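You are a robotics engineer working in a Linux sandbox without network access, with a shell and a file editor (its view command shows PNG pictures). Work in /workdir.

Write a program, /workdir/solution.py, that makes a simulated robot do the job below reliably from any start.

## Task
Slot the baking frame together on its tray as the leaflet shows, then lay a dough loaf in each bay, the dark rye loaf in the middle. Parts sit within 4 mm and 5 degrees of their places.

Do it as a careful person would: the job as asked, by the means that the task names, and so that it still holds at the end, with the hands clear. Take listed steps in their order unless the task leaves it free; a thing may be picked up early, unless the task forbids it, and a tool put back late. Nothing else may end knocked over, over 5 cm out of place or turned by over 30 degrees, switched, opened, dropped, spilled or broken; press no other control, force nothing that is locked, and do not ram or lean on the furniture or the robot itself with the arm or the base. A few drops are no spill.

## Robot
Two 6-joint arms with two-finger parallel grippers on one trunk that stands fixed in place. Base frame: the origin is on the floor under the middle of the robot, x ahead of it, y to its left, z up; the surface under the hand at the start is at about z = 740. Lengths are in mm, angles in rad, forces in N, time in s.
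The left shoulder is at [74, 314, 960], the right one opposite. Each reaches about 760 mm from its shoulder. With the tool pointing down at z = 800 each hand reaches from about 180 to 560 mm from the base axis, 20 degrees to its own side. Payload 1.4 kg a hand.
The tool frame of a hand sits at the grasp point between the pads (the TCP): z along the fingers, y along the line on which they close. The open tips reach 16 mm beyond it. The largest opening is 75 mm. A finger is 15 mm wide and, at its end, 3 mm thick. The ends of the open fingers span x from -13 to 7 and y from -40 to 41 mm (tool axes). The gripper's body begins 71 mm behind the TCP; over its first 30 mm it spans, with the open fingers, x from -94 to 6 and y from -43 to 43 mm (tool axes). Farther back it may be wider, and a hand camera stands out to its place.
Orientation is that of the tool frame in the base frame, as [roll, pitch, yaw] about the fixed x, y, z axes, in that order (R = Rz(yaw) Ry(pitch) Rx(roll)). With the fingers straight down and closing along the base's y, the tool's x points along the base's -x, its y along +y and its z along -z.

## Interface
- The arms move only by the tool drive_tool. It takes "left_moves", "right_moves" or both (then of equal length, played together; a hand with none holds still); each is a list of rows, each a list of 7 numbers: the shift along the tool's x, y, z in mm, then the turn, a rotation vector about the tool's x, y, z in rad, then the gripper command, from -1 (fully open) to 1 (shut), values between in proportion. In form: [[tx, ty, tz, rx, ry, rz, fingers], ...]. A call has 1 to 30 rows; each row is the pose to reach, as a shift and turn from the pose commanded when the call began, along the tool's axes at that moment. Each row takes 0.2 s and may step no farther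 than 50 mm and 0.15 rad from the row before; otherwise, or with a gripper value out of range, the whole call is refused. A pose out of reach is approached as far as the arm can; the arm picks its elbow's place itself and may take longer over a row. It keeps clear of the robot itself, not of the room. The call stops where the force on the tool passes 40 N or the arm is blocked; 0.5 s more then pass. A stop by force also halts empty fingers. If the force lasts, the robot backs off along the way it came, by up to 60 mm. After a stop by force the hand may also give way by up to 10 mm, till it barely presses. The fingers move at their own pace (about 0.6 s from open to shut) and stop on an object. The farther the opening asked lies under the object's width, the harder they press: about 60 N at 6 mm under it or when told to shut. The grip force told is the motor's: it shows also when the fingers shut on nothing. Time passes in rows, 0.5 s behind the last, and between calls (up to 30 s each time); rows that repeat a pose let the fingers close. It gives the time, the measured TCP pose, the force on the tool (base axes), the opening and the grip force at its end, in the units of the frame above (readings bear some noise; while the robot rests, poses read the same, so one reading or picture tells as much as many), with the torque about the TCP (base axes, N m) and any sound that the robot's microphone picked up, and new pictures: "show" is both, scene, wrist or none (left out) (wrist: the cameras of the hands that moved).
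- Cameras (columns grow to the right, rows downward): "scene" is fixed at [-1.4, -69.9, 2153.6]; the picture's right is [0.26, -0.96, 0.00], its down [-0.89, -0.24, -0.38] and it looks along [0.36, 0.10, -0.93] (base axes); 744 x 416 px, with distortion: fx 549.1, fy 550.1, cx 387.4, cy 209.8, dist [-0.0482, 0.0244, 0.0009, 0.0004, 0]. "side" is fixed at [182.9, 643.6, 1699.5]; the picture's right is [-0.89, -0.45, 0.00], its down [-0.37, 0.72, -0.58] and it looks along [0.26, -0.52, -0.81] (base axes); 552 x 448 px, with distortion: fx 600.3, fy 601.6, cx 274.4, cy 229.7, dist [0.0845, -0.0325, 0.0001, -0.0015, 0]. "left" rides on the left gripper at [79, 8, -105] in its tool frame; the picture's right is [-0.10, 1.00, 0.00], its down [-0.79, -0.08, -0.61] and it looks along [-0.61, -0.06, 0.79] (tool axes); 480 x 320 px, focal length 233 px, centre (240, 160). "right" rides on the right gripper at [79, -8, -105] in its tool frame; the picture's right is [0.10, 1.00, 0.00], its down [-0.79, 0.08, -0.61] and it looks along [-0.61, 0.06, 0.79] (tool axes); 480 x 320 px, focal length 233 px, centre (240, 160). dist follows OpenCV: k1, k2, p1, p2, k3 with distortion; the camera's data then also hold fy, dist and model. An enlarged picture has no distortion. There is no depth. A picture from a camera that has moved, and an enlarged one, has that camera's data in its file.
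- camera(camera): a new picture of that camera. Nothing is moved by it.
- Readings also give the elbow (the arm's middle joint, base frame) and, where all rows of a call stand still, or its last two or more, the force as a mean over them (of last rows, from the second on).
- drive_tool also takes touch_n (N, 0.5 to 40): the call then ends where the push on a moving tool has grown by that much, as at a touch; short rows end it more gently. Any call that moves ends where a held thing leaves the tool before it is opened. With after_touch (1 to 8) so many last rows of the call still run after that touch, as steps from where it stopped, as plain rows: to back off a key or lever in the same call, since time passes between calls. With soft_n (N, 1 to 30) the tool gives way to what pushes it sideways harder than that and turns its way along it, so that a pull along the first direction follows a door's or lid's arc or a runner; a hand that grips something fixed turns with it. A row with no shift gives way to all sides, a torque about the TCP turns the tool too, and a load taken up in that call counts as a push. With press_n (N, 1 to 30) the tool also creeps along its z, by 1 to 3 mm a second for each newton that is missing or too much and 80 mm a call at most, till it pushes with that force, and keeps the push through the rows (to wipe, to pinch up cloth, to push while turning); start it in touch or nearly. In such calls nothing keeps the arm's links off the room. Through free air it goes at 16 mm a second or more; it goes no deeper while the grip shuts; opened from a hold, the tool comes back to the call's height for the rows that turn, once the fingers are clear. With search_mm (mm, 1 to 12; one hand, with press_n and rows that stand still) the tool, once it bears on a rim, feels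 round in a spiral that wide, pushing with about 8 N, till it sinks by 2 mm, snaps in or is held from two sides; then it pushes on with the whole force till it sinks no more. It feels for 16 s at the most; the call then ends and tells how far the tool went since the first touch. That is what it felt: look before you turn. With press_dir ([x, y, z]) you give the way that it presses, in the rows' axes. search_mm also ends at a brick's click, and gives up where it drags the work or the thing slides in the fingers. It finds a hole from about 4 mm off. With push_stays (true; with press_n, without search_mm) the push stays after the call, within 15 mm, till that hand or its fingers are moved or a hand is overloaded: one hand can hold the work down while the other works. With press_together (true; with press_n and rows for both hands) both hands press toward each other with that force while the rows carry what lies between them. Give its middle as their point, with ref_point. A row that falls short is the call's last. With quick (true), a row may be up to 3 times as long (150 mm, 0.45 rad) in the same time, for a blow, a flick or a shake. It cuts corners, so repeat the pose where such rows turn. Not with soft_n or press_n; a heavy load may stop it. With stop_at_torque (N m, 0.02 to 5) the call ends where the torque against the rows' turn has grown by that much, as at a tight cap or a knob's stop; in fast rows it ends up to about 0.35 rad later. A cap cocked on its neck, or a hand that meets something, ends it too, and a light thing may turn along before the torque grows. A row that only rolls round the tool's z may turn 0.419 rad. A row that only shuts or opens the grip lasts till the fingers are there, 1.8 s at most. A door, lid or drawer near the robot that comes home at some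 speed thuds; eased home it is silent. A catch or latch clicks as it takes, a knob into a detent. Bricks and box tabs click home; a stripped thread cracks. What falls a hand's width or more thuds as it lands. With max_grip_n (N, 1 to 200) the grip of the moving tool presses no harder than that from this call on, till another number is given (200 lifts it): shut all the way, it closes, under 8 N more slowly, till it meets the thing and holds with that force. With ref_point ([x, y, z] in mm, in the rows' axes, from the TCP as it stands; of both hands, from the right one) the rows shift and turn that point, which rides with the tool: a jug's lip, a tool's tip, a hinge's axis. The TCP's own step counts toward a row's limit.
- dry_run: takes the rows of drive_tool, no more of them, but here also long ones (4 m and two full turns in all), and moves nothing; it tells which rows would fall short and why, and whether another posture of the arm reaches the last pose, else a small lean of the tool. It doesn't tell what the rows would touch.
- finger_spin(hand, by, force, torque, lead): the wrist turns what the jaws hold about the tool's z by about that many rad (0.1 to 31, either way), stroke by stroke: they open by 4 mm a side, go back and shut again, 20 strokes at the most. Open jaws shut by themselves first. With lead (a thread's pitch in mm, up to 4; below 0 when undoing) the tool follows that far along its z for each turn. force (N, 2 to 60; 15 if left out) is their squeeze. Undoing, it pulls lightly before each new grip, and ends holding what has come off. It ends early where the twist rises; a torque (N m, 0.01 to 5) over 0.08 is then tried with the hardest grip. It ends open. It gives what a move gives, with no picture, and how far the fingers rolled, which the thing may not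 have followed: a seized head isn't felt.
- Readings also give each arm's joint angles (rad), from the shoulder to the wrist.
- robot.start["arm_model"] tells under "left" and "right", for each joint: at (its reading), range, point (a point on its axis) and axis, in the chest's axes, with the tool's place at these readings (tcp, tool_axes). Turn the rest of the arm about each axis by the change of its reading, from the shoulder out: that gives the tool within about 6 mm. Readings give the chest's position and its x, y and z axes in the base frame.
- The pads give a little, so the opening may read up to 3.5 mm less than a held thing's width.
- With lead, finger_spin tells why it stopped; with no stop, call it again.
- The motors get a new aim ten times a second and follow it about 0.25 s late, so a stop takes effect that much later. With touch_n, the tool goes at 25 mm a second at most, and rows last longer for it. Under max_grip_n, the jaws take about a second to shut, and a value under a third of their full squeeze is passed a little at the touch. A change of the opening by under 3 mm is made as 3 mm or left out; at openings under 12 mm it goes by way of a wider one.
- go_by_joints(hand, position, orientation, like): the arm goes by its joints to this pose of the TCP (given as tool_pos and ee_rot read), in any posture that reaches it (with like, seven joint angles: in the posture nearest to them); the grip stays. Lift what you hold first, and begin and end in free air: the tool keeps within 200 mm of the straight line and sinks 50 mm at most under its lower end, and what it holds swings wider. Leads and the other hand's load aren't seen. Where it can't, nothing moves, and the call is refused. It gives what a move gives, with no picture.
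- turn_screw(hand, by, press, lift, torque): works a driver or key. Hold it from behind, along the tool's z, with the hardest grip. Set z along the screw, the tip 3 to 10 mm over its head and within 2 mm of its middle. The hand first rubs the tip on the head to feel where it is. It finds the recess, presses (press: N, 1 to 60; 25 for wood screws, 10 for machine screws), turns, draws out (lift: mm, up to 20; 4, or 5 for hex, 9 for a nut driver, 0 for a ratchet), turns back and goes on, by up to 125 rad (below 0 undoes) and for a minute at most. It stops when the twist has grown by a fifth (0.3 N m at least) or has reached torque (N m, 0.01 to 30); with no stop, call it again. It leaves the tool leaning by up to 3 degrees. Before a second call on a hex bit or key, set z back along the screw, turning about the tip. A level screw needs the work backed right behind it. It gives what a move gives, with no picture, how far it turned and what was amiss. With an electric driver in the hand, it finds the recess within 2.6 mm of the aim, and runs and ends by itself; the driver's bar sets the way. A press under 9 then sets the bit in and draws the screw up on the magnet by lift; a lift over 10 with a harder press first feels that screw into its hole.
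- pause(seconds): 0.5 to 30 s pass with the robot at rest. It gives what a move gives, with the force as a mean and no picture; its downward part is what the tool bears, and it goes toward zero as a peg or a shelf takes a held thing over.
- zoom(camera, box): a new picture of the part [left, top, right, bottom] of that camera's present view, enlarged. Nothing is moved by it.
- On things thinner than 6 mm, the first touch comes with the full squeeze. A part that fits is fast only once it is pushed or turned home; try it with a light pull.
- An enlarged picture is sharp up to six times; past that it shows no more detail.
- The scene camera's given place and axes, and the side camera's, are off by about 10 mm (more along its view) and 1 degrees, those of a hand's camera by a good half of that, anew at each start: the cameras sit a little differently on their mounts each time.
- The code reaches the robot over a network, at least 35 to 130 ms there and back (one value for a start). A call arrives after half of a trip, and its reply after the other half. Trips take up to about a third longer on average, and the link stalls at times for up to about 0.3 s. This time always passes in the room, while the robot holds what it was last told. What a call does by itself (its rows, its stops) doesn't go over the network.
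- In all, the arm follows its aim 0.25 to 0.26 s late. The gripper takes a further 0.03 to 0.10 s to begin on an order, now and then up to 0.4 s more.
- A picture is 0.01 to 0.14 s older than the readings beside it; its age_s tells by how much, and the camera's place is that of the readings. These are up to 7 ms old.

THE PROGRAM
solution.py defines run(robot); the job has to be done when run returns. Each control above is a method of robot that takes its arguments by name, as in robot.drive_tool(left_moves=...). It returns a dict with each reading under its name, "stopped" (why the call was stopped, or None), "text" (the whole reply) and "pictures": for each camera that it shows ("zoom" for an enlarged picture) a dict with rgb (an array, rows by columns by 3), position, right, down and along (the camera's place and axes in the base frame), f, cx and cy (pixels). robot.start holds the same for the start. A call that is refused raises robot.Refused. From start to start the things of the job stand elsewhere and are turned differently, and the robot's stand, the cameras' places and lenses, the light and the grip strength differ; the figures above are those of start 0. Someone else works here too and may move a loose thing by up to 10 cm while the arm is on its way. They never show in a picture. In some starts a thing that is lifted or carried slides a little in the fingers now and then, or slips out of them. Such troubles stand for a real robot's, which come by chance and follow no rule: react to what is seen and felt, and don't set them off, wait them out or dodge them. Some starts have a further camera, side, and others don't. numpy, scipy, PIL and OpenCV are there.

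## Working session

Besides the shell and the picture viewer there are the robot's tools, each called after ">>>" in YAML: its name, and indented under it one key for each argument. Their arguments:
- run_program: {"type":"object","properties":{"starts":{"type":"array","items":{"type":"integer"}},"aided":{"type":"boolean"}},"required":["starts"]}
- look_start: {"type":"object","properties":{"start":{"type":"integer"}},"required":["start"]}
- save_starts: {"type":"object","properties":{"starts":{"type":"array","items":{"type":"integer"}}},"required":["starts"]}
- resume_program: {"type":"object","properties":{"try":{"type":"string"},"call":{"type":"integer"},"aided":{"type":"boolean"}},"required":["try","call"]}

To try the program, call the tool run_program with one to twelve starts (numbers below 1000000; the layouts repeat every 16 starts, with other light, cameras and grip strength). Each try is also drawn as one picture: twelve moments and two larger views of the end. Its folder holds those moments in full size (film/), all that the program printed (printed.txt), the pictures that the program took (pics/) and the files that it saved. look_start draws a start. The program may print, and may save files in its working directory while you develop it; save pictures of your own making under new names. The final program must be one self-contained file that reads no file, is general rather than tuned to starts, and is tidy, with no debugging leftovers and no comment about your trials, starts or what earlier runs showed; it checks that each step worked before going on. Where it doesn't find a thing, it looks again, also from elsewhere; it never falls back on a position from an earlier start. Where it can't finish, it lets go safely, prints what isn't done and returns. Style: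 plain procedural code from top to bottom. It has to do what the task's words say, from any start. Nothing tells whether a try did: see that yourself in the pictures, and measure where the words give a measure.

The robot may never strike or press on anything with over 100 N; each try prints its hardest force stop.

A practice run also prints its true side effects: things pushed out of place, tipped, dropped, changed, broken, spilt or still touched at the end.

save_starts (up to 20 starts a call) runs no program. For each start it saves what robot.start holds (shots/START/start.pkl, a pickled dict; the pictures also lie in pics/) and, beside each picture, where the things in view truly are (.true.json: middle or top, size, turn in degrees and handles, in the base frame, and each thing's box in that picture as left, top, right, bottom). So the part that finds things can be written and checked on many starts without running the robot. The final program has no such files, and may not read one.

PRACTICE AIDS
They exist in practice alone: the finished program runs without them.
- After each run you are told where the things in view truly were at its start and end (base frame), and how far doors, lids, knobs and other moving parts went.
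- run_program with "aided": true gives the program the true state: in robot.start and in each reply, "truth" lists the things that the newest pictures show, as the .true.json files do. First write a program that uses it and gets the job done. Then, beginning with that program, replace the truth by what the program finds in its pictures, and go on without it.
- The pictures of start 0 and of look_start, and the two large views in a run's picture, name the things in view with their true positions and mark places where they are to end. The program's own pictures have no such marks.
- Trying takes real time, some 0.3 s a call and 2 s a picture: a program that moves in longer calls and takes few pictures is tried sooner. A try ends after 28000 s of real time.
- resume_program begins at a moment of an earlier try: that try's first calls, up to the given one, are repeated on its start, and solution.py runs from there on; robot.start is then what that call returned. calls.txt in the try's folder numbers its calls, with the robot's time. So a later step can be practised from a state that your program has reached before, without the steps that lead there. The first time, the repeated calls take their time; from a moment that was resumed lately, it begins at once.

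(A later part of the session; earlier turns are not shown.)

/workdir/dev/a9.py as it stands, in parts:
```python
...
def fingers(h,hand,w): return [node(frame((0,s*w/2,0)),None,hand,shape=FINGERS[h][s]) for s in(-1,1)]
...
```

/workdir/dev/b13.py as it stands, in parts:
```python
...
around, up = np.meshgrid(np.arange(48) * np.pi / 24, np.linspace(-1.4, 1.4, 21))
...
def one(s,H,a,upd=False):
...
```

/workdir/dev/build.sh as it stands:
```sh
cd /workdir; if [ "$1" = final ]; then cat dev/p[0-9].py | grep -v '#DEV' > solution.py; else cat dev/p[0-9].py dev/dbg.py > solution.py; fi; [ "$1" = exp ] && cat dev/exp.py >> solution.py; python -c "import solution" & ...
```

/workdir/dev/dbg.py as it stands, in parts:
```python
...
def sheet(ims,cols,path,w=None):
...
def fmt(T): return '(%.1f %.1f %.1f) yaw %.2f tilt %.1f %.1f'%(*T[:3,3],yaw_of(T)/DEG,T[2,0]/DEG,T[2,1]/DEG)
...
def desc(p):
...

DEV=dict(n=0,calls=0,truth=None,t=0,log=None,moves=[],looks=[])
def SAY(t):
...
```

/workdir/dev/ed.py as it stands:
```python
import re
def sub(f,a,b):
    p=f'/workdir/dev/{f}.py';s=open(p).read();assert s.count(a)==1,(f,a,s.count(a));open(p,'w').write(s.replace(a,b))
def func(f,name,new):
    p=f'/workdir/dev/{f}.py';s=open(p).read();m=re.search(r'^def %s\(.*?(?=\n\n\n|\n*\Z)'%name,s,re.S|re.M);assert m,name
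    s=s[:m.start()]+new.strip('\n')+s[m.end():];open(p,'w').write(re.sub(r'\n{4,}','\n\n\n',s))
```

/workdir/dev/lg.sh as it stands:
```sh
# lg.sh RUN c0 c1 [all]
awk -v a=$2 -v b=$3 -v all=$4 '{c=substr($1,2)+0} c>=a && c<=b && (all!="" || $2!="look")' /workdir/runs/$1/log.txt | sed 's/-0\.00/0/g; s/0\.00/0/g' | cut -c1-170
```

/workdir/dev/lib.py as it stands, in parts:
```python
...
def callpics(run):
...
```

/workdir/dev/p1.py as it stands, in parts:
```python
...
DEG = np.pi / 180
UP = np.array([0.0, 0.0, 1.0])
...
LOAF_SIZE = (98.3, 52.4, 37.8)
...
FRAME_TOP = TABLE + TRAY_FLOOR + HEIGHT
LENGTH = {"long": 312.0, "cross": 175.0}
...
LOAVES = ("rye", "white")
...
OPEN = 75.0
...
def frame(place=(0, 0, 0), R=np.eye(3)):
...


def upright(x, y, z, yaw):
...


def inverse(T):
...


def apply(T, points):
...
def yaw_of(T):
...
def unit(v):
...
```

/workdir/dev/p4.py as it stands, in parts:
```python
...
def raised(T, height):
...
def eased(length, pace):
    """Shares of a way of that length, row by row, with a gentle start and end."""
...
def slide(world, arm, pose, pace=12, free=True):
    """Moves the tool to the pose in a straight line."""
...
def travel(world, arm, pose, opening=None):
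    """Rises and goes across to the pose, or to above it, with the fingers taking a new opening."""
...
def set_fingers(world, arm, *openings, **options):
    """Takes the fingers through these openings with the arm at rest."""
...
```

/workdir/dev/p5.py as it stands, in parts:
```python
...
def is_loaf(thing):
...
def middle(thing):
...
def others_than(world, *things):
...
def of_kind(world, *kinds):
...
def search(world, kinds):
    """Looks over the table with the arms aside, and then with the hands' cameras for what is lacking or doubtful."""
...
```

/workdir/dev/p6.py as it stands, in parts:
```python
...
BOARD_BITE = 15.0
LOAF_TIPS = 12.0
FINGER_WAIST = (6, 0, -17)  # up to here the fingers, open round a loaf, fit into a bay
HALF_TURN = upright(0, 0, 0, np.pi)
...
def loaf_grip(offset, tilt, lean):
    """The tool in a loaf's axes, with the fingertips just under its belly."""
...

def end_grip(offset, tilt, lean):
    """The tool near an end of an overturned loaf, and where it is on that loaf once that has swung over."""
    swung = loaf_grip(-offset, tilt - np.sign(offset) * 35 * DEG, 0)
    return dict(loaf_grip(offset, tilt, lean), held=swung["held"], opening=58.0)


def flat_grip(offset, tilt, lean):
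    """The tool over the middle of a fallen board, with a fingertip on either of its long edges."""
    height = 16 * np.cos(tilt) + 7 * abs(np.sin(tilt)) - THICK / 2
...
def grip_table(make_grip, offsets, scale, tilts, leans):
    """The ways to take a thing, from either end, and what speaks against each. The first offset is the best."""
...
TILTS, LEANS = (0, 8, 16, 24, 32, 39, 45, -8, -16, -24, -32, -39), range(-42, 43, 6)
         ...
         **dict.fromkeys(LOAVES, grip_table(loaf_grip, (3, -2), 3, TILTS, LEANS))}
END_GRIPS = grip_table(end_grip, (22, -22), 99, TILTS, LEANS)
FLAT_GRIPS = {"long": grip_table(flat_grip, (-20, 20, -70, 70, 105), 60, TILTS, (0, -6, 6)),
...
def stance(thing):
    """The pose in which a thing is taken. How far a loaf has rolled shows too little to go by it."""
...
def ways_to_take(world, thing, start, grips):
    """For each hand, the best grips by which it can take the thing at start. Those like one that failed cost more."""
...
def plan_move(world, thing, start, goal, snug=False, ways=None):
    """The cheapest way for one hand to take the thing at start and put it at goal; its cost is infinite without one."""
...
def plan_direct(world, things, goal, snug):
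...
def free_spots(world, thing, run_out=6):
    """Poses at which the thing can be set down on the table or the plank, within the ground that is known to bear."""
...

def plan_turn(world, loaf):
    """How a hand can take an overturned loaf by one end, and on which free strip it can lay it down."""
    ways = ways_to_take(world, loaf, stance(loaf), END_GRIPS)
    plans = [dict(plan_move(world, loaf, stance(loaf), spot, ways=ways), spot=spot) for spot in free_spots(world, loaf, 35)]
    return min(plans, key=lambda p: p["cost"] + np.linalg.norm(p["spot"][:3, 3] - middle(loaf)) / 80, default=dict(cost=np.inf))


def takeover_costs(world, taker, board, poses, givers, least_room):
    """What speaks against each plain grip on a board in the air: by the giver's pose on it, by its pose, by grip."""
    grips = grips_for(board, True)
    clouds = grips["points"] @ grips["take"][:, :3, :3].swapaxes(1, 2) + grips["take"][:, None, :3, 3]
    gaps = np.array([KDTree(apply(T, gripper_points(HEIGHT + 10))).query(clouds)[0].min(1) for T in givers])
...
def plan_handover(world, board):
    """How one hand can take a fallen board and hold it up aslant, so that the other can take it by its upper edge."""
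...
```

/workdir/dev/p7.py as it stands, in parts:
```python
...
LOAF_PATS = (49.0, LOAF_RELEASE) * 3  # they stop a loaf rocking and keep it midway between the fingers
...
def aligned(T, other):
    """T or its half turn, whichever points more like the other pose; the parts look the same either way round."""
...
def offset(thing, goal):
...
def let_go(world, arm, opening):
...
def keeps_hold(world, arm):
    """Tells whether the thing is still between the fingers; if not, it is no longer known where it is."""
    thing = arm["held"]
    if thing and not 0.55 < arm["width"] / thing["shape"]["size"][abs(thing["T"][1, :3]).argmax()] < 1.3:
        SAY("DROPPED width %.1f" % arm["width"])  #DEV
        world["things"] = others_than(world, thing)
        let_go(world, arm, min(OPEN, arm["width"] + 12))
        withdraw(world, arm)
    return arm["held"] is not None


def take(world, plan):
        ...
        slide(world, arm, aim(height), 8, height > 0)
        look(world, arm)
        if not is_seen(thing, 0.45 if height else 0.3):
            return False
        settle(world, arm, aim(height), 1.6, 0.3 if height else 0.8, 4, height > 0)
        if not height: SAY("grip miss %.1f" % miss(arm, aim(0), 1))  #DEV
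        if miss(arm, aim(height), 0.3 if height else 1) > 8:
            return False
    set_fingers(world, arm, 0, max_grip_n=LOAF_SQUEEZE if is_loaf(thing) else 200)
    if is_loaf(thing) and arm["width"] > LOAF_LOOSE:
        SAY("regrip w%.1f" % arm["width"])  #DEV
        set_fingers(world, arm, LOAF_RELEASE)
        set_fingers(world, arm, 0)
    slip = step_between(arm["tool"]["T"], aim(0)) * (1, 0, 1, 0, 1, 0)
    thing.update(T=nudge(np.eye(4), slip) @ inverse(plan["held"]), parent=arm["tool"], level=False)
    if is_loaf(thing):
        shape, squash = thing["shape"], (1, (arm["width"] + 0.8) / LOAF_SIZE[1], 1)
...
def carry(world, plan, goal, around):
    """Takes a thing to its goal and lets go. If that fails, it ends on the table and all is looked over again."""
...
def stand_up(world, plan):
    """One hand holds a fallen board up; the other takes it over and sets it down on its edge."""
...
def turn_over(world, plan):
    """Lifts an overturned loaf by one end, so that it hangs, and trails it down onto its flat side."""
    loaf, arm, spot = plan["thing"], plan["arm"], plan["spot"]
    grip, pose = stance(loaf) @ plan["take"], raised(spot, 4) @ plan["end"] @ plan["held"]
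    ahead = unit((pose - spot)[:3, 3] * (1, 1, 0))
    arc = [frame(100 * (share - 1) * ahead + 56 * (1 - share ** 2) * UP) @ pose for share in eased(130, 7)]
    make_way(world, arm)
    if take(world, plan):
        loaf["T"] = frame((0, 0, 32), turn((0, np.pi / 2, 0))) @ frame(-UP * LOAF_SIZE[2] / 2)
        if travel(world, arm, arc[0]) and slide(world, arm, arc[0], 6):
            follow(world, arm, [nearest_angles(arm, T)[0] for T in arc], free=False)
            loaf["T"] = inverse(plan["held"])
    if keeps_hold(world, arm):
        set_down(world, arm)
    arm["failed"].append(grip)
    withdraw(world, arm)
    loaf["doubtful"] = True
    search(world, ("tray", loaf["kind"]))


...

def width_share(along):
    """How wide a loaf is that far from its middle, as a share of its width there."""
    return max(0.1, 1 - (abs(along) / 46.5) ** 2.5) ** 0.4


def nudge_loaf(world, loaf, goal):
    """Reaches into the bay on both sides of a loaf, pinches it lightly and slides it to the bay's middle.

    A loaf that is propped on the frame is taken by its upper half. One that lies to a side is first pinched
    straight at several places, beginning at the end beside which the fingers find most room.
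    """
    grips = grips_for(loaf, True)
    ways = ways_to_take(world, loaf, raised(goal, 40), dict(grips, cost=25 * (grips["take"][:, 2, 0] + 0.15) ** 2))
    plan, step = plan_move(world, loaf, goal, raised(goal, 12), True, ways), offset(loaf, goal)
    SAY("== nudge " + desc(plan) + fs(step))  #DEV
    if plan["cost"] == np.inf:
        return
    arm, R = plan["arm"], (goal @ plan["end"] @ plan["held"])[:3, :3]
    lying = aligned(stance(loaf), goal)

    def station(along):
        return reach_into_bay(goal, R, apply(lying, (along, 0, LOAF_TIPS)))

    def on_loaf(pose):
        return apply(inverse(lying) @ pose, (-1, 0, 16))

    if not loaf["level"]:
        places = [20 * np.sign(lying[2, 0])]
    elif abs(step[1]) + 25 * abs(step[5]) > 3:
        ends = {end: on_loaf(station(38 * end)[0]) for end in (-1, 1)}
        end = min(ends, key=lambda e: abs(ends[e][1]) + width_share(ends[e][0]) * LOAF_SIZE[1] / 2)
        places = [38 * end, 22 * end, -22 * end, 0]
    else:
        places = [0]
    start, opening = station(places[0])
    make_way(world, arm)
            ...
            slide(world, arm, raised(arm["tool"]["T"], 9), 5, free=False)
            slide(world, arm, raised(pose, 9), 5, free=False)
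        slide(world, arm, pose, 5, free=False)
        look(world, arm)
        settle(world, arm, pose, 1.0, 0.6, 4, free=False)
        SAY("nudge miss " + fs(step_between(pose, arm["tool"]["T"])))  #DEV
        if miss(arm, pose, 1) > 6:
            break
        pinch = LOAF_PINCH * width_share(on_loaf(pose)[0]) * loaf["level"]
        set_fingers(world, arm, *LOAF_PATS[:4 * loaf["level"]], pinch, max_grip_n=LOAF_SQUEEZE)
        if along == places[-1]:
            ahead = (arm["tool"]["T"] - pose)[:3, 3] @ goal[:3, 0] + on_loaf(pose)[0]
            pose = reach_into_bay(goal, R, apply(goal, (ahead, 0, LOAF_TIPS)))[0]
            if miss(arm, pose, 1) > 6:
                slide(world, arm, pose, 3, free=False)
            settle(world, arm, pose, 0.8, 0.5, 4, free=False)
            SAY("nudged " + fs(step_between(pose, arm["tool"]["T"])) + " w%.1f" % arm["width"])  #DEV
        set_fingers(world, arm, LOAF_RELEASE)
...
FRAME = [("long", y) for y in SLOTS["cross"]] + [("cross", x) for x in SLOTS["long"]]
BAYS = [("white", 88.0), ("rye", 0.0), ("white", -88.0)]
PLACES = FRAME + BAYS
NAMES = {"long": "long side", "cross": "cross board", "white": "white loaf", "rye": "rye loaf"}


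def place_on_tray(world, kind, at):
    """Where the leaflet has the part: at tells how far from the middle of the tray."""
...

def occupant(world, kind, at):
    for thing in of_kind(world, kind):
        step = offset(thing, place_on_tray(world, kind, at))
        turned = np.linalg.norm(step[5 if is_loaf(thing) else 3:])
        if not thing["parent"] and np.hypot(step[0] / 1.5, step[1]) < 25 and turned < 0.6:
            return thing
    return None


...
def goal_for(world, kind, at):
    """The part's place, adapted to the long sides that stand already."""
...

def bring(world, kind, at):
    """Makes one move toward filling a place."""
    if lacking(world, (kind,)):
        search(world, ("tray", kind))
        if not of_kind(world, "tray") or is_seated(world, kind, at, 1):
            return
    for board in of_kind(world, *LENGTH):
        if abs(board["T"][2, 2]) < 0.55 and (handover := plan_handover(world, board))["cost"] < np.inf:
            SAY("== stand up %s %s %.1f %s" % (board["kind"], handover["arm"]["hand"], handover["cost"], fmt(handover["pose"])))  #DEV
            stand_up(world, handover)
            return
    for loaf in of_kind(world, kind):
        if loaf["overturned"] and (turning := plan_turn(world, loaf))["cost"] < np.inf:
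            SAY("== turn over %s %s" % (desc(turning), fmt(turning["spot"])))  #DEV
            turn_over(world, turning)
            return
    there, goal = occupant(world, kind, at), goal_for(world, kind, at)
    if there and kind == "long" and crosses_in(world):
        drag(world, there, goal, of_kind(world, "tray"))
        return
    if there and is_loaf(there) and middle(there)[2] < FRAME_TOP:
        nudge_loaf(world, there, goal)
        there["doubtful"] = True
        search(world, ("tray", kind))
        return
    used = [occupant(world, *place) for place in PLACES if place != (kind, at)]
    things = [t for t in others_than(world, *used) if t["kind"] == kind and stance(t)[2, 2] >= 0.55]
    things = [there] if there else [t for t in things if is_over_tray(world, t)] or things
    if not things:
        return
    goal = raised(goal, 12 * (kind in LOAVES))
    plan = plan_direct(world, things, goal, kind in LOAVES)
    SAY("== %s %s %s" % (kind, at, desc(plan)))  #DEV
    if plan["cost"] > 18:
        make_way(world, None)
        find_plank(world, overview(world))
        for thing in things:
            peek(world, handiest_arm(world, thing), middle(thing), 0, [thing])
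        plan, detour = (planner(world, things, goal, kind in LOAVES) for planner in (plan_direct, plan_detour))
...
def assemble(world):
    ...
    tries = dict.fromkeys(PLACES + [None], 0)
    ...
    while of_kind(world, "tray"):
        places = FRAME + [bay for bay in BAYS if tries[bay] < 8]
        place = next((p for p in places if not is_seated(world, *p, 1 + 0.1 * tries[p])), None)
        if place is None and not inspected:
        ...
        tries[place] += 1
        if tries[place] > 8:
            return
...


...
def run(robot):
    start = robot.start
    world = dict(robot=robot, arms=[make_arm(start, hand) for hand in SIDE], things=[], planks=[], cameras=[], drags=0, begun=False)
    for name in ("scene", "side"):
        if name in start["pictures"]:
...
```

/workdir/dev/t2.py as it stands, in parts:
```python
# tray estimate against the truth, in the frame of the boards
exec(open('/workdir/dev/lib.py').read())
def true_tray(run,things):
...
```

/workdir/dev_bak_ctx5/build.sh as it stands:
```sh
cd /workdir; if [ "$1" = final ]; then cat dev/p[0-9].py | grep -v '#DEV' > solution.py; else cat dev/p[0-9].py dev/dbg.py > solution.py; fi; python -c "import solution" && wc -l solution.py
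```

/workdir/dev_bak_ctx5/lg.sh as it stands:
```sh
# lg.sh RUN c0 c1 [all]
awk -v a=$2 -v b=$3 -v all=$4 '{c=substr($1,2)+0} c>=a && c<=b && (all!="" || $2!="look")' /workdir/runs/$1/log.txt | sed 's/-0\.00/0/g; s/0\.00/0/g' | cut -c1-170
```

```bash
cd /workdir && grep -h 'LOAF_SQUEEZE =\|max_grip_n=[0-9]' runs/01[0-4]*/solution.py | cut -c1-120 | sort | uniq -c; grep -i -h 'grip' runs/009_start10/printed.txt runs/009_start10/log.txt 2>/dev/null | head -8 | cut -c1-200
```

```text
     15 LOAF_SQUEEZE = 3.5
c103 grip miss 0.5
c173 grip miss 0.3
c232 grip miss 0.9
c287 grip miss 0.9
c335 grip miss 1.4
c392 grip miss 0.8
c477 grip miss 1.1
```

```bash
cd /workdir && cp dev/exp.py dev/exp_flip.py && cat > dev/exp.py <<'EOF'
# experiment: squeeze levels
def assemble(world):
    global LOAF_SQUEEZE
    x=of_kind(world,'tray')[0]['T'][1,3]
    tr=[t for t in world['robot'].start['truth'] if 'tray' in t['name']][0]['centre'][0]
    plan={430:((3.5,3.5,3.5,5,5,5),(6.5,)),369:((3.5,5.5),(7.5,)),383:((3.5,6.5),(9,)),378:((3.5,8),(12,))}[round(tr)]
    _d=globals()['drive']
    for kind,forces in zip(('white','rye'),plan):
        for F in forces:
            LOAF_SQUEEZE=F
            t=min(of_kind(world,kind),key=lambda t:abs(middle(t)[0]-450));s=stance(t);s=upright(*s[:3,3],yaw_of(s))
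            p=plan_move(world,t,stance(t),s);SAY('== F %s %s %s'%(kind,F,desc(p)))
            if p['cost']<np.inf: carry(world,p,lambda:s,[])
    SAY(str([t for t in DEV['truth'] if 'dough' in t['name']]))
_N=NOTE
def NOTE(arm,reply):
    _N(arm,reply)
    if 25<arm['width']<53 and arm['opening']==0: SAY('w%.1f/%.1f'%(arm['width'],reply[arm['hand']+'_grip_force']))
def report(world): pass
EOF
sh dev/build.sh exp
```

```text
2235 solution.py
```

>>> run_program:
  starts: [143,10,1,3]
  aided: true

```text
start 143: the program ran to its end; ended at 344 s after 225 calls; force stops 0; side effects: none; picture: runs/028_start143/film.png
truly, at the start (base frame, mm): frame baking tray middle [430.0, -109.0, 748.0], turned 73.0 degrees; long frame side middle [597.0, -112.0, 767.0], turned -90.0 degrees; long frame side middle [649.0, -72.0, 767.0], turned -94.0 degrees; frame cross board middle [508.0, 132.0, 767.0], turned 3.0 degrees; frame cross board middle [495.0, 188.0, 767.0], turned -9.0 degrees; frame cross board middle [511.0, 250.0, 767.0], turned -7.0 degrees; frame cross board middle [512.0, 322.0, 767.0], turned 7.0 degrees; rye dough loaf middle [314.0, -384.0, 759.0], turned -92.0 degrees; white dough loaf middle [577.0, -395.0, 771.0], turned 114.0 degrees; white dough loaf middle [691.0, -371.0, 759.0], turned 166.0 degrees; floured loaf board middle [508.0, -417.0, 746.0], turned -82.0 degrees
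truly, at the end (base frame, mm): frame baking tray middle [430.0, -109.0, 748.0], turned 73.0 degrees; long frame side middle [597.0, -112.0, 767.0], turned -90.0 degrees; long frame side middle [649.0, -72.0, 767.0], turned -94.0 degrees; frame cross board middle [508.0, 132.0, 767.0], turned 3.0 degrees; frame cross board middle [495.0, 188.0, 767.0], turned -9.0 degrees; frame cross board middle [511.0, 250.0, 767.0], turned -7.0 degrees; frame cross board middle [512.0, 322.0, 767.0], turned 7.0 degrees; rye dough loaf middle [312.0, -385.0, 759.0], turned -94.0 degrees; white dough loaf middle [577.0, -396.0, 771.0], turned 112.0 degrees; white dough loaf middle [691.0, -371.0, 759.0], turned 166.0 degrees; floured loaf board middle [508.0, -417.0, 746.0], turned -82.0 degrees
calls 225 real 410

start 10: the program ran to its end; ended at 203 s after 117 calls; force stops 0; side effects: none; picture: runs/028_start10/film.png
truly, at the start (base frame, mm): frame baking tray middle [369.0, -30.0, 748.0], turned -88.0 degrees; long frame side middle [499.0, -71.0, 767.0], turned -90.0 degrees; long frame side middle [539.0, -8.0, 767.0], turned -86.0 degrees; frame cross board middle [426.0, 176.0, 767.0], turned -1.0 degrees; frame cross board middle [383.0, 236.0, 767.0], turned -2.0 degrees; frame cross board middle [316.0, 285.0, 767.0], turned 2.0 degrees; frame cross board middle [398.0, 368.0, 767.0], turned 19.0 degrees; rye dough loaf middle [286.0, -309.0, 771.0], turned 141.0 degrees; white dough loaf middle [419.0, -330.0, 771.0], turned 13.0 degrees; white dough loaf middle [482.0, -445.0, 771.0], turned 102.0 degrees; floured loaf board middle [398.0, -379.0, 746.0], turned -88.0 degrees; baking frame leaflet middle [713.0, -117.0, 873.0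], turned -103.0 degrees
truly, at the end (base frame, mm): frame baking tray middle [369.0, -30.0, 748.0], turned -88.0 degrees; long frame side middle [499.0, -71.0, 767.0], turned -90.0 degrees; long frame side middle [539.0, -8.0, 767.0], turned -86.0 degrees; frame cross board middle [426.0, 176.0, 767.0], turned -1.0 degrees; frame cross board middle [383.0, 236.0, 767.0], turned -2.0 degrees; frame cross board middle [316.0, 285.0, 767.0], turned 2.0 degrees; frame cross board middle [398.0, 368.0, 767.0], turned 19.0 degrees; rye dough loaf middle [288.0, -310.0, 771.0], turned 142.0 degrees; white dough loaf middle [419.0, -331.0, 771.0], turned 10.0 degrees; white dough loaf middle [482.0, -445.0, 771.0], turned 102.0 degrees; floured loaf board middle [398.0, -379.0, 746.0], turned -88.0 degrees
calls 117 real 256

start 1: the program ran to its end; ended at 210 s after 116 calls; force stops 0; side effects: none; picture: runs/028_start1/film.png
truly, at the start (base frame, mm): frame baking tray middle [383.0, -108.0, 748.0], turned 87.0 degrees; long frame side middle [520.0, -115.0, 767.0], turned -93.0 degrees; long frame side middle [574.0, -4.0, 767.0], turned -92.0 degrees; frame cross board middle [338.0, 110.0, 767.0], turned -3.0 degrees; frame cross board middle [522.0, 191.0, 767.0], turned 3.0 degrees; frame cross board middle [405.0, 241.0, 767.0], turned -4.0 degrees; frame cross board middle [452.0, 332.0, 767.0], turned 26.0 degrees; rye dough loaf middle [285.0, -390.0, 765.0], turned 112.0 degrees; white dough loaf middle [482.0, -369.0, 771.0], turned -120.0 degrees; white dough loaf middle [626.0, -378.0, 765.0], turned 159.0 degrees; floured loaf board middle [454.0, -412.0, 746.0], turned -82.0 degrees
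truly, at the end (base frame, mm): frame baking tray middle [383.0, -108.0, 748.0], turned 87.0 degrees; long frame side middle [520.0, -115.0, 767.0], turned -93.0 degrees; long frame side middle [574.0, -4.0, 767.0], turned -92.0 degrees; frame cross board middle [338.0, 110.0, 767.0], turned -3.0 degrees; frame cross board middle [522.0, 191.0, 767.0], turned 3.0 degrees; frame cross board middle [405.0, 241.0, 767.0], turned -4.0 degrees; frame cross board middle [452.0, 332.0, 767.0], turned 26.0 degrees; rye dough loaf middle [286.0, -390.0, 765.0], turned 109.0 degrees; white dough loaf middle [480.0, -372.0, 771.0], turned -122.0 degrees; white dough loaf middle [626.0, -378.0, 765.0], turned 159.0 degrees; floured loaf board middle [454.0, -412.0, 746.0], turned -82.0 degrees
calls 116 real 258

start 3: the program ran to its end; ended at 206 s after 117 calls; force stops 0; side effects: none; picture: runs/028_start3/film.png
truly, at the start (base frame, mm): frame baking tray middle [378.0, -137.0, 748.0], turned -82.0 degrees; long frame side middle [543.0, -104.0, 767.0], turned -87.0 degrees; long frame side middle [610.0, -64.0, 767.0], turned -82.0 degrees; frame cross board middle [481.0, 87.0, 767.0], turned 6.0 degrees; frame cross board middle [409.0, 145.0, 767.0], turned 4.0 degrees; frame cross board middle [413.0, 195.0, 767.0], turned 5.0 degrees; frame cross board middle [522.0, 265.0, 767.0], turned -22.0 degrees; rye dough loaf middle [297.0, -505.0, 767.0], turned 124.0 degrees; white dough loaf middle [416.0, -407.0, 771.0], turned 71.0 degrees; white dough loaf middle [594.0, -387.0, 768.0], turned -34.0 degrees; floured loaf board middle [446.0, -435.0, 746.0], turned -84.0 degrees
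truly, at the end (base frame, mm): frame baking tray middle [378.0, -137.0, 748.0], turned -82.0 degrees; long frame side middle [543.0, -104.0, 767.0], turned -87.0 degrees; long frame side middle [610.0, -64.0, 767.0], turned -82.0 degrees; frame cross board middle [481.0, 87.0, 767.0], turned 6.0 degrees; frame cross board middle [409.0, 145.0, 767.0], turned 4.0 degrees; frame cross board middle [413.0, 195.0, 767.0], turned 5.0 degrees; frame cross board middle [522.0, 265.0, 767.0], turned -22.0 degrees; rye dough loaf middle [294.0, -504.0, 766.0], turned 120.0 degrees; white dough loaf middle [413.0, -407.0, 771.0], turned 72.0 degrees; white dough loaf middle [594.0, -387.0, 768.0], turned -35.0 degrees; floured loaf board middle [446.0, -435.0, 746.0], turned -84.0 degrees
calls 117 real 259
```

```bash
cd /workdir && for s in 143 10 1 3; do echo "#$s"; awk '/== F/{printf "\n%s %s:",$4,$5;n=0} $2~/^w[0-9]/{if(n++<2)printf " %s",$2} /DROPPED/{printf " DROP"} /in hand/{printf " [%s %s %s]",$4,$6,$9}' runs/028_start$s/log.txt; echo; done; tail -1 runs/028_start3/log.txt | cut -c1-700; grep -h dough runs/028_start3/log.txt | cut -c1-700
```

```text
#143

white 3.5: w45.2/3.4 w45.2/3.5 [[5.6 1.0 -2.37]
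white 3.5: w45.6/3.3 w45.6/3.2 [[-0.3 -3.0 1.16]
white 3.5: w44.8/4.1 w44.8/4.0 [[0.4 -1.3 0.26]
white 5: w43.3/5.7 w43.3/5.7 [[-1.6 -1.6 0.63]
white 5: w43.7/5.0 w43.7/5.3 [[2.2 -1.6 0.43]
white 5: w43.7/4.6 w43.7/5.6 [[-0.1 -0.8 1.24]
rye 6.5: w43.3/5.5 w43.3/6.2 [[-0.1 1.9 -1.59]
#10

white 3.5: w45.3/4.7 w45.3/4.6 [[1.3 0.2 -0.37]
white 5.5: w43.7/6.6 w43.7/6.2 [[0.2 -1.9 0.29]
rye 7.5: w44.4/5.7 w44.4/5.5 [[-1.4 1.0 0.11]
#1

white 3.5: w45.6/4.9 w45.6/4.6 [[0.9 0.1 -0.64]
white 6.5: w43.7/7.6 w43.7/6.8 [[0.2 -0.1 -0.08]
rye 9: w42.4/9.0 w42.4/9.3 [[0.4 0.8 0.03]
#3

white 3.5: w45.2/4.2 w45.2/4.3 [[0.3 -0.9 0.44]
white 8: w41.0/8.5 w41.0/8.3 [[0.4 -0.4 0.29]
rye 12: w41.0/8.1 w41.0/8.5 [[3.0 0.9 -2.34]
c116 [{'name': 'rye dough loaf', 'centre': [294.0, -504.0, 766.0], 'size': [98.0, 52.0, 38.0], 'yaw': 120.0, 'tilt': 17, 'foot_top_z': [735.0, 797.0]}, {'name': 'white dough loaf', 'centre': [413.0, -407.0, 771.0], 'size': [98.0, 52.0, 38.0], 'yaw': 72.0, 'tilt': 0, 'foot_top_z': [752.0, 790.0]}, {'name': 'white dough loaf', 'centre': [594.0, -387.0, 768.0], 'size': [98.0, 52.0, 38.0], 'yaw': -35.0, 'tilt': 16, 'foot_top_z': [735.0, 802.0]}]
c116 [{'name': 'rye dough loaf', 'centre': [294.0, -504.0, 766.0], 'size': [98.0, 52.0, 38.0], 'yaw': 120.0, 'tilt': 17, 'foot_top_z': [735.0, 797.0]}, {'name': 'white dough loaf', 'centre': [413.0, -407.0, 771.0], 'size': [98.0, 52.0, 38.0], 'yaw': 72.0, 'tilt': 0, 'foot_top_z': [752.0, 790.0]}, {'name': 'white dough loaf', 'centre': [594.0, -387.0, 768.0], 'size': [98.0, 52.0, 38.0], 'yaw': -35.0, 'tilt': 16, 'foot_top_z': [735.0, 802.0]}]
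```

```bash
cd /workdir; sh dev/lg.sh 027_start143 281 314 1 | cut -c1-120; python - <<'EOF'
exec(open('/workdir/dev/lib.py').read())
P=callpics('runs/027_start143');ims=[]
for c in (291,312,342,370,378,406,537,571):
    k=max(x for x in P if x<=c and 'right' in P[x]);im=cv2.imread(P[k])[60:300,100:380].copy();cv2.putText(im,str(k),(3,14),0,.5,(0,0,255));ims.append(im)
sheet(ims,4,'v/a.png')
EOF
```

```text
c281   look 595/606 267/273 454/478 l d[0.4 -0.8 -0.2 | 0.07 0.03 0.13] c:0.92
c281 left at [-0.2 -0.2 0.0 | 0 0 0.15]
c281 == white 88.0 R1(u6 t16)
c287   look 4/4 54/72 56/91 r d[0.2 -1.9 -0.1 | 0.06 0 0] w:0.89
c289   look 76/96 r d[-0.0 -0.0 -0.6 | -0.05 -0.06 0.08]
c293   look 82/103 r d[-0.2 0.1 -0.6 | -0.08 -0.01 0.03]
c296 grip miss 13.8
c297 SEARCH
c302 == white 88.0 R7(u8 t24)
c306   look 0/0 66/67 83/87 r d[-0.3 0.0 -0.6 | -0.01 -0.05 -0.03] w:0.91
c308   look 88/92 r d[0.1 -0.2 -0.1 | 0.03 -0.01 -0.01]
c310   look 82/102 r d[0.8 0.5 -0.3 | 0 -0.07 -0.09]
c312 grip miss 1.2
c314 STOPPED stopped in row 6 (right hand): the held thing left the tool; the commanded 
c314 DROPPED width 21.3
```

View /workdir/v/a.png

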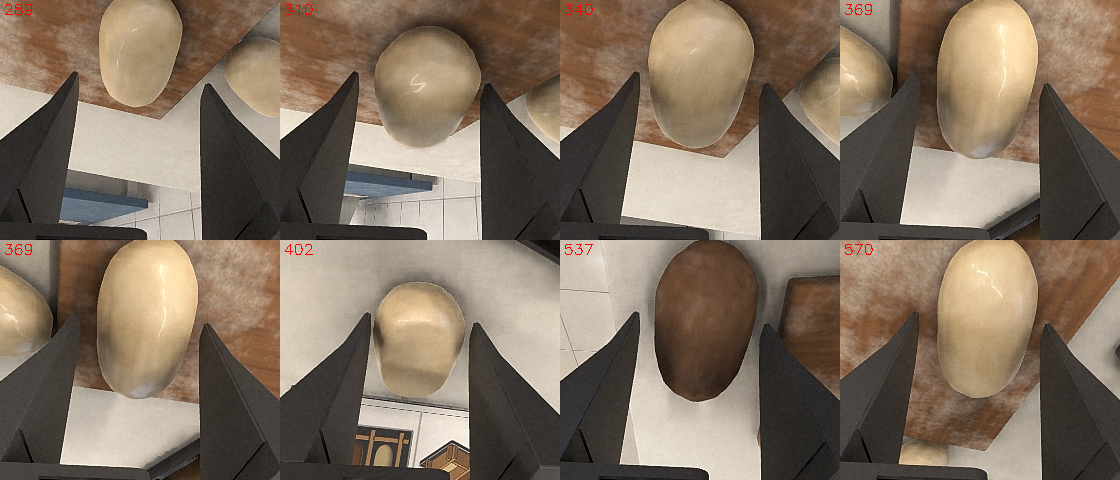

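```bash
cd /workdir && python - <<'EOF'
import re,glob
for r in sorted(glob.glob('runs/02[257]*')):
    o=[];k=''
    for l in open(r+'/log.txt'):
        m=re.search(r'in hand \[(\S+) \S+ (\S+) \| \S+ (\S+) \S+\] w(\S+)',l)
        if m:
            x,z,p,w=map(float,m.groups());c='b' if w<25 else 'L'
            o.append(c+('(%d,%d,%d)'%(x,z,p) if abs(x)>4.5 or abs(z)>3.5 or abs(p)>4.5 else ''))
        if 'DROPPED' in l: o.append('DROP')
    print(r[14:],' '.join(o))
EOF
```

```text
107 b b b(2,5,-3) b b b b(2,0,-4) b(4,-1,-7) b(8,-2,-12) b b b b b b b b b b b b(-6,2,1) L L L
108 b b(0,-3,0) b b b b b L L DROP L(2,0,-4) L
109 b b b b(-3,1,5) b b(-5,-2,4) b b(-4,4,4) b b b L L L L
110 b(4,-1,0) b(-2,4,0) b b b b L L L L L
111 b b(0,-4,0) b b b b L L L L
112 b b b b b b L(-1,-2,8) L(-4,-3,10) L(-6,-4,11) L(-7,-4,12) L(-5,-2,1) L L L L
118 b b b DROP b b b b b L L L(-3,-9,1) DROP DROP L(-4,-8,-2)
120 b b b b b b L(1,-2,-5) L(2,-2,-6) L(2,-2,-6) L(3,-2,-7) L L L(-2,6,1) L
129 b b b b b b L L L L
130 b b b b b b L L L(0,-1,-10) L(1,-3,0)
131 b b b b b b L L L L
132 b b b b b b b b(-1,3,0) L L L
133 b b(8,10,-5) b(7,2,-2) b b b b L L L
135 b(3,4,-2) b b b b b b L L L
137 b b(3,-6,-1) b(1,-3,-3) b b b L L DROP L L L L
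139 b b b(0,-3,1) b b b b b(-4,3,0) L L L L L
138 b b b b b b
140 b b b b b b L L L L
141 b b b b b b b(1,-3,-3)
142 b b b b b b L L L L L
143 b(0,-6,0) b b b(2,-4,-4) b b DROP DROP DROP DROP DROP DROP L L
144 b b b b b b L(8,-8,1) L
146 b b b b b b
150 b(-3,7,0) b b b b b b L L L L
153 b(-1,-10,2) b b b b(-3,-29,0) b L L DROP DROP L L L(0,-4,1) L
155 b b b b b b L L L L
```

```bash
cd /workdir && grep -n -B3 -A6 'max_grip_n' runs/009_start10/solution.py | cut -c1-150 | head -30; awk '{c=substr($1,2)+0} c>385' runs/009_start10/log.txt | grep -v ' look' | cut -c1-100 | head -24
```

```text
1142-            return False
1143-    settle(world, arm, thing["T"] @ plan["take"], 1.5)
1144-    SAY("grip miss %.1f" % miss(arm, thing["T"] @ plan["take"]))  #DEV
1145:    set_fingers(world, arm, 0, max_grip_n=4.5 if is_loaf(thing) else 200)
1146-    arm["held"] = thing
1147-    thing.update(T=inverse(plan["held"]), parent=arm["tool"])
1148-    slide(world, arm, keep_clear(arm, arm["tool"]["T"]), 10, free=False)
1149-    look(world, arm, [thing], [thing])
1150-    SAY("in hand " + fs(step_between(inverse(plan["held"]), thing["T"])))  #DEV
1151-    return holds(arm)
c392 grip miss 0.8
c397 in hand [-0.4 -3.2 -2.5 | 0.41 -2.66 -0.55]
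c409 h48 miss 1.4 [-1.3 -0.1 0.2 | -0.06 -0.11 -0.06]
c418 h48 miss 2.3 [1.5 -1.2 0.8 | -0.27 -0.02 -0.42]
c427 h48 miss 2.8 [1.9 1.7 1.9 | 0.18 -0.09 -0.03]
c437 h12 miss 6.7 [2.4 5.9 3.9 | 0.75 -0.45 -0.12]
c446 h12 miss 7.0 [2.2 6.4 3.0 | 0.77 -0.58 -0.09]
c455 h12 miss 2.8 [-1.3 2.3 0.8 | 0.27 0.01 0.16]
c460 left at [-3.0 6.5 -3.5 | 2.45 8.23 8.30]
c460 == rye 0.0 R0(u4 t-0)
c477 grip miss 1.1
c482 in hand [-0.1 0.5 -3.6 | 3.17 -0.92 3.22]
c498 h48 miss 2.8 [-1.2 -1.3 -2.5 | 0.96 1.11 -0.03]
c507 h48 miss 2.1 [0.3 1.8 -0.6 | 0.71 0.17 -0.24]
c511 h48 miss 0.6 [0.1 0.1 0.6 | 0.25 0.34 -0.14]
c521 h12 miss 14.3 [-2.9 -10.6 16.4 | -3.10 0.46 0.14]
c530 h12 miss 14.7 [-3.0 -10.9 16.8 | -3.58 0.38 0.04]
c539 h12 miss 14.9 [-3.0 -11.2 17.0 | -3.82 0.20 0.02]
c544 left at [8.6 -10.2 20.8 | -24.82 5.59 9.47]
c544 == white -88.0 R0(u4 t-0)
c564 grip miss 0.9
c569 in hand [-2.0 5.1 2.3 | 13.80 -2.84 4.52]
c583 h48 miss 1.9 [0.2 1.0 -2.3 | 0.76 -0.36 -0.29]
c590 h48 miss 0.5 [0.0 0.4 -0.4 | 0.16 0.10 -0.09]
```

```bash
cd /workdir && cat > /tmp/e7.py <<'EOF'
exec(open('/workdir/dev/ed.py').read())
sub('p6','LOAF_TIPS = 12.0\n','LOAF_TIPS = 9.0  # height of the fingertips on a loaf\nLOAF_FALL = 15.0  # the fingers stop short in a bay, and the loaf sinks this much at most\n')
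sub('p7','raised(goal, 12), True, ways)','raised(goal, LOAF_FALL), True, ways)')
sub('p7','raised(goal, 12 * (kind in LOAVES))','raised(goal, LOAF_FALL * (kind in LOAVES))')
sub('p7','LOAF_SQUEEZE = 3.5\n','LOAF_SQUEEZE = 4.5\n')
sub('p7','max_grip_n=LOAF_SQUEEZE if is_loaf(thing) else 200)','max_grip_n=LOAF_SQUEEZE + min(1, world["slips"]) if is_loaf(thing) else 200)')
sub('p7','''        world["things"] = others_than(world, thing)
        let_go(world, arm, min(OPEN, arm["width"] + 12))''','''        world.update(things=others_than(world, thing), slips=world["slips"] + 1)
        let_go(world, arm, min(OPEN, arm["width"] + 12))''')
sub('p7','cameras=[], drags=0, begun=False)','cameras=[],\n                 drags=0, slips=0, begun=False)')
sub('p7','if tries[bay] < 8]','if tries[bay] < MOST_TRIES]')
sub('p7','if tries[place] > 8:','if tries[place] > (MOST_TRIES if place else MOST_TRIES / 2):')
sub('p7','1 + 0.1 * tries[p]))','1 + 0.1 * min(8, tries[p])))')
sub('p7','PLACES = FRAME + BAYS\n','PLACES = FRAME + BAYS\nMOST_TRIES = 16\n')
src=open('/workdir/dev/p7.py').read()
ws=re.search(r'^def width_share\(.*?(?=\n\n\n)',src,re.S|re.M)[0]
func('p7','width_share','')
func('p6','end_grip',ws+'''


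def end_grip(offset, tilt, lean):
    """The tool near an end of a loaf, and where it is on the loaf once that has swung over in the fingers."""
    swung = loaf_grip(-offset, tilt - np.sign(offset) * 35 * DEG, 0)
    return dict(loaf_grip(offset, tilt, lean), held=swung["held"], opening=width_share(offset) * LOAF_SIZE[1] + 6)
''')
sub('p6','grip_table(end_grip, (22, -22), 99, TILTS, LEANS)','grip_table(end_grip, (20, -20, 31, -31), 99, TILTS, LEANS)')
func('p6','plan_turn','''def plan_turn(world, loaf):
    """How a hand can take a loaf by one end, and on which free strip it can lay it down the other way up."""
    grips = dict(END_GRIPS, cost=END_GRIPS["cost"] + END_GRIPS["opening"].max() - END_GRIPS["opening"])
    ways = ways_to_take(world, loaf, stance(loaf), grips)
    best = dict(cost=np.inf)
    for spot in free_spots(world, loaf, 35):
        plan = plan_move(world, loaf, stance(loaf), spot, ways=ways)
        plan["cost"] += np.linalg.norm(spot[:3, 3] - middle(loaf)) / 80
        best = min(best, dict(plan, spot=spot), key=lambda p: p["cost"])
    return best
''')
sub('p7','''    ahead = unit((pose - spot)[:3, 3] * (1, 1, 0))
    arc = [frame(100 * (share - 1) * ahead + 56 * (1 - share ** 2) * UP) @ pose for share in eased(130, 7)]
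''','''    ahead = (apply(pose, 12 * UP) - spot[:3, 3]) * (1, 1, 0)
    height = 36 + np.linalg.norm(ahead)
    arc = [frame(100 * (share - 1) * unit(ahead) + height * (1 - share ** 2) * UP) @ pose for share in eased(130, 7)]
''')
sub('p7','''    for loaf in of_kind(world, kind):
        if loaf["overturned"] and (turning := plan_turn(world, loaf))["cost"] < np.inf:
            SAY("== turn over %s %s" % (desc(turning), fmt(turning["spot"])))  #DEV
            turn_over(world, turning)
            return
''','''    if kind in LOAVES and right_loaves(world):
        return
''')
sub('p7','''    for board in of_kind(world, *LENGTH):
        if abs(board["T"][2, 2]) < 0.55 and (handover := plan_handover(world, board))["cost"] < np.inf:
            SAY("== stand up %s %s %.1f %s" % (board["kind"], handover["arm"]["hand"], handover["cost"], fmt(handover["pose"])))  #DEV
            stand_up(world, handover)
            return
    if kind in LOAVES and right_loaves(world):
''','''    if right_boards(world) or (kind in LOAVES and right_loaves(world)):
''')
sub('p7','''        nudge_loaf(world, there, goal)
        there["doubtful"] = True
        search(world, ("tray", kind))
        return
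''','''        nudge_loaf(world, there, goal)
        look_again(world, there)
        return
''')
sub('p7','''    loaf["doubtful"] = True
    search(world, ("tray", loaf["kind"]))
''','''    look_again(world, loaf)
''')
open('/workdir/dev/p5.py','a').write('''

def look_again(world, thing):
    thing["doubtful"] = True
    search(world, ("tray", thing["kind"]))
''')
sub('p7','''def bring(world''','''def right_boards(world):
    """Stands a fallen board up. Tells whether there was one that could be taken."""
    for board in of_kind(world, *LENGTH):
        if abs(board["T"][2, 2]) < 0.55 and (plan := plan_handover(world, board))["cost"] < np.inf:
            SAY("== stand up %s %s %.1f %s" % (board["kind"], plan["arm"]["hand"], plan["cost"], fmt(plan["pose"])))  #DEV
            stand_up(world, plan)
            return True
    return False


def right_loaves(world):
    """Makes one move toward righting a loaf that fell on its back or into a wrong bay. Tells whether it made one.

    A loaf comes out of a bay only by its narrow end, and only once it lies straight.
    """
    for loaf in of_kind(world, *LOAVES):
        bay = next((bay for bay in BAYS if lies_at(world, loaf, *bay) and middle(loaf)[2] < FRAME_TOP - 15), None)
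        if not (loaf["overturned"] or (bay and bay[0] != loaf["kind"])):
            continue
        plan = plan_turn(world, loaf)
        SAY("== turn over %s %s" % (desc(plan), fmt(plan.get("spot", loaf["T"]))))  #DEV
        if plan["cost"] < np.inf:
            turn_over(world, plan)
            return True
        if bay:
            nudge_loaf(world, loaf, goal_for(world, *bay))
            look_again(world, loaf)
            return True
    return False


def bring(world''')
func('p7','occupant','''def lies_at(world, thing, kind, at):
    step = offset(thing, place_on_tray(world, kind, at))
    turned = np.linalg.norm(step[5 if is_loaf(thing) else 3:])
    return not thing["parent"] and np.hypot(step[0] / 1.5, step[1]) < 25 and turned < 0.6


def occupant(world, kind, at):
    return next((thing for thing in of_kind(world, kind) if lies_at(world, thing, kind, at)), None)
''')
sub('p7','''    if not loaf["level"]:
        places''','''    flat = loaf["level"] or loaf["overturned"]
    if not flat:
        places''')
sub('p7','''* loaf["level"]
        set_fingers(world, arm, *LOAF_PATS[:4 * loaf["level"]], pinch''','''* flat
        set_fingers(world, arm, *LOAF_PATS[:4 * flat], pinch''')
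EOF
python /tmp/e7.py; cat > dev/exp.py <<'EOF'
# experiment: wrong beliefs and loaves let fall into wrong bays
_put=put
def put(world,arm,goal,around):
    t=arm['held'];k=t['kind'];n=DEV.setdefault('cnt',{})
    if around:
        n[k]=n.get(k,0)+1;rng=np.random.default_rng(int(abs(goal()[0,3])*10))
        if (k,n[k])==('long',1):
            tr=of_kind(world,'tray')[0];tr['T']=tr['T']@upright(*rng.normal(size=2)*25,0,rng.normal()*.1);SAY('== TRAY SHIFTED')
            for c in of_kind(world,'cross')[:2]: c['T']=c['T']@upright(40,12,0,.1)
        if (k,n[k])==('rye',1):
            pose=aligned(place_on_tray(world,'white',-88.),goal())@upright(*rng.normal(size=2)*(3,4),0,rng.normal()*.05)@inverse(t['T'])
            travel(world,arm,pose);slide(world,arm,raised(pose,50));SAY('== LET FALL');set_fingers(world,arm,70);slide(world,arm,raised(pose,90));set_fingers(world,arm,0)
            return False
    return _put(world,arm,goal,around)
_bring=bring
def bring(world,kind,at):
    if kind=='white' and not DEV.get('f'):
        DEV['f']=1;t=min(of_kind(world,kind),key=lambda t:abs(middle(t)[0]-450));p=plan_turn(world,t);SAY('== FLIP '+desc(p))
        if p['cost']<np.inf:
            turn_over(world,p);t=[l for l in of_kind(world,kind) if l['overturned']]
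            p=plan_direct(world,t,raised(goal_for(world,kind,at),24),True) if t else dict(cost=np.inf);SAY('== BAD '+desc(p))
            if p['cost']<np.inf: carry(world,p,lambda:goal_for(world,kind,at),of_kind(world,'tray','long','cross'));return
    _bring(world,kind,at)
EOF
sh dev/build.sh exp
```

```text
2276 solution.py
```

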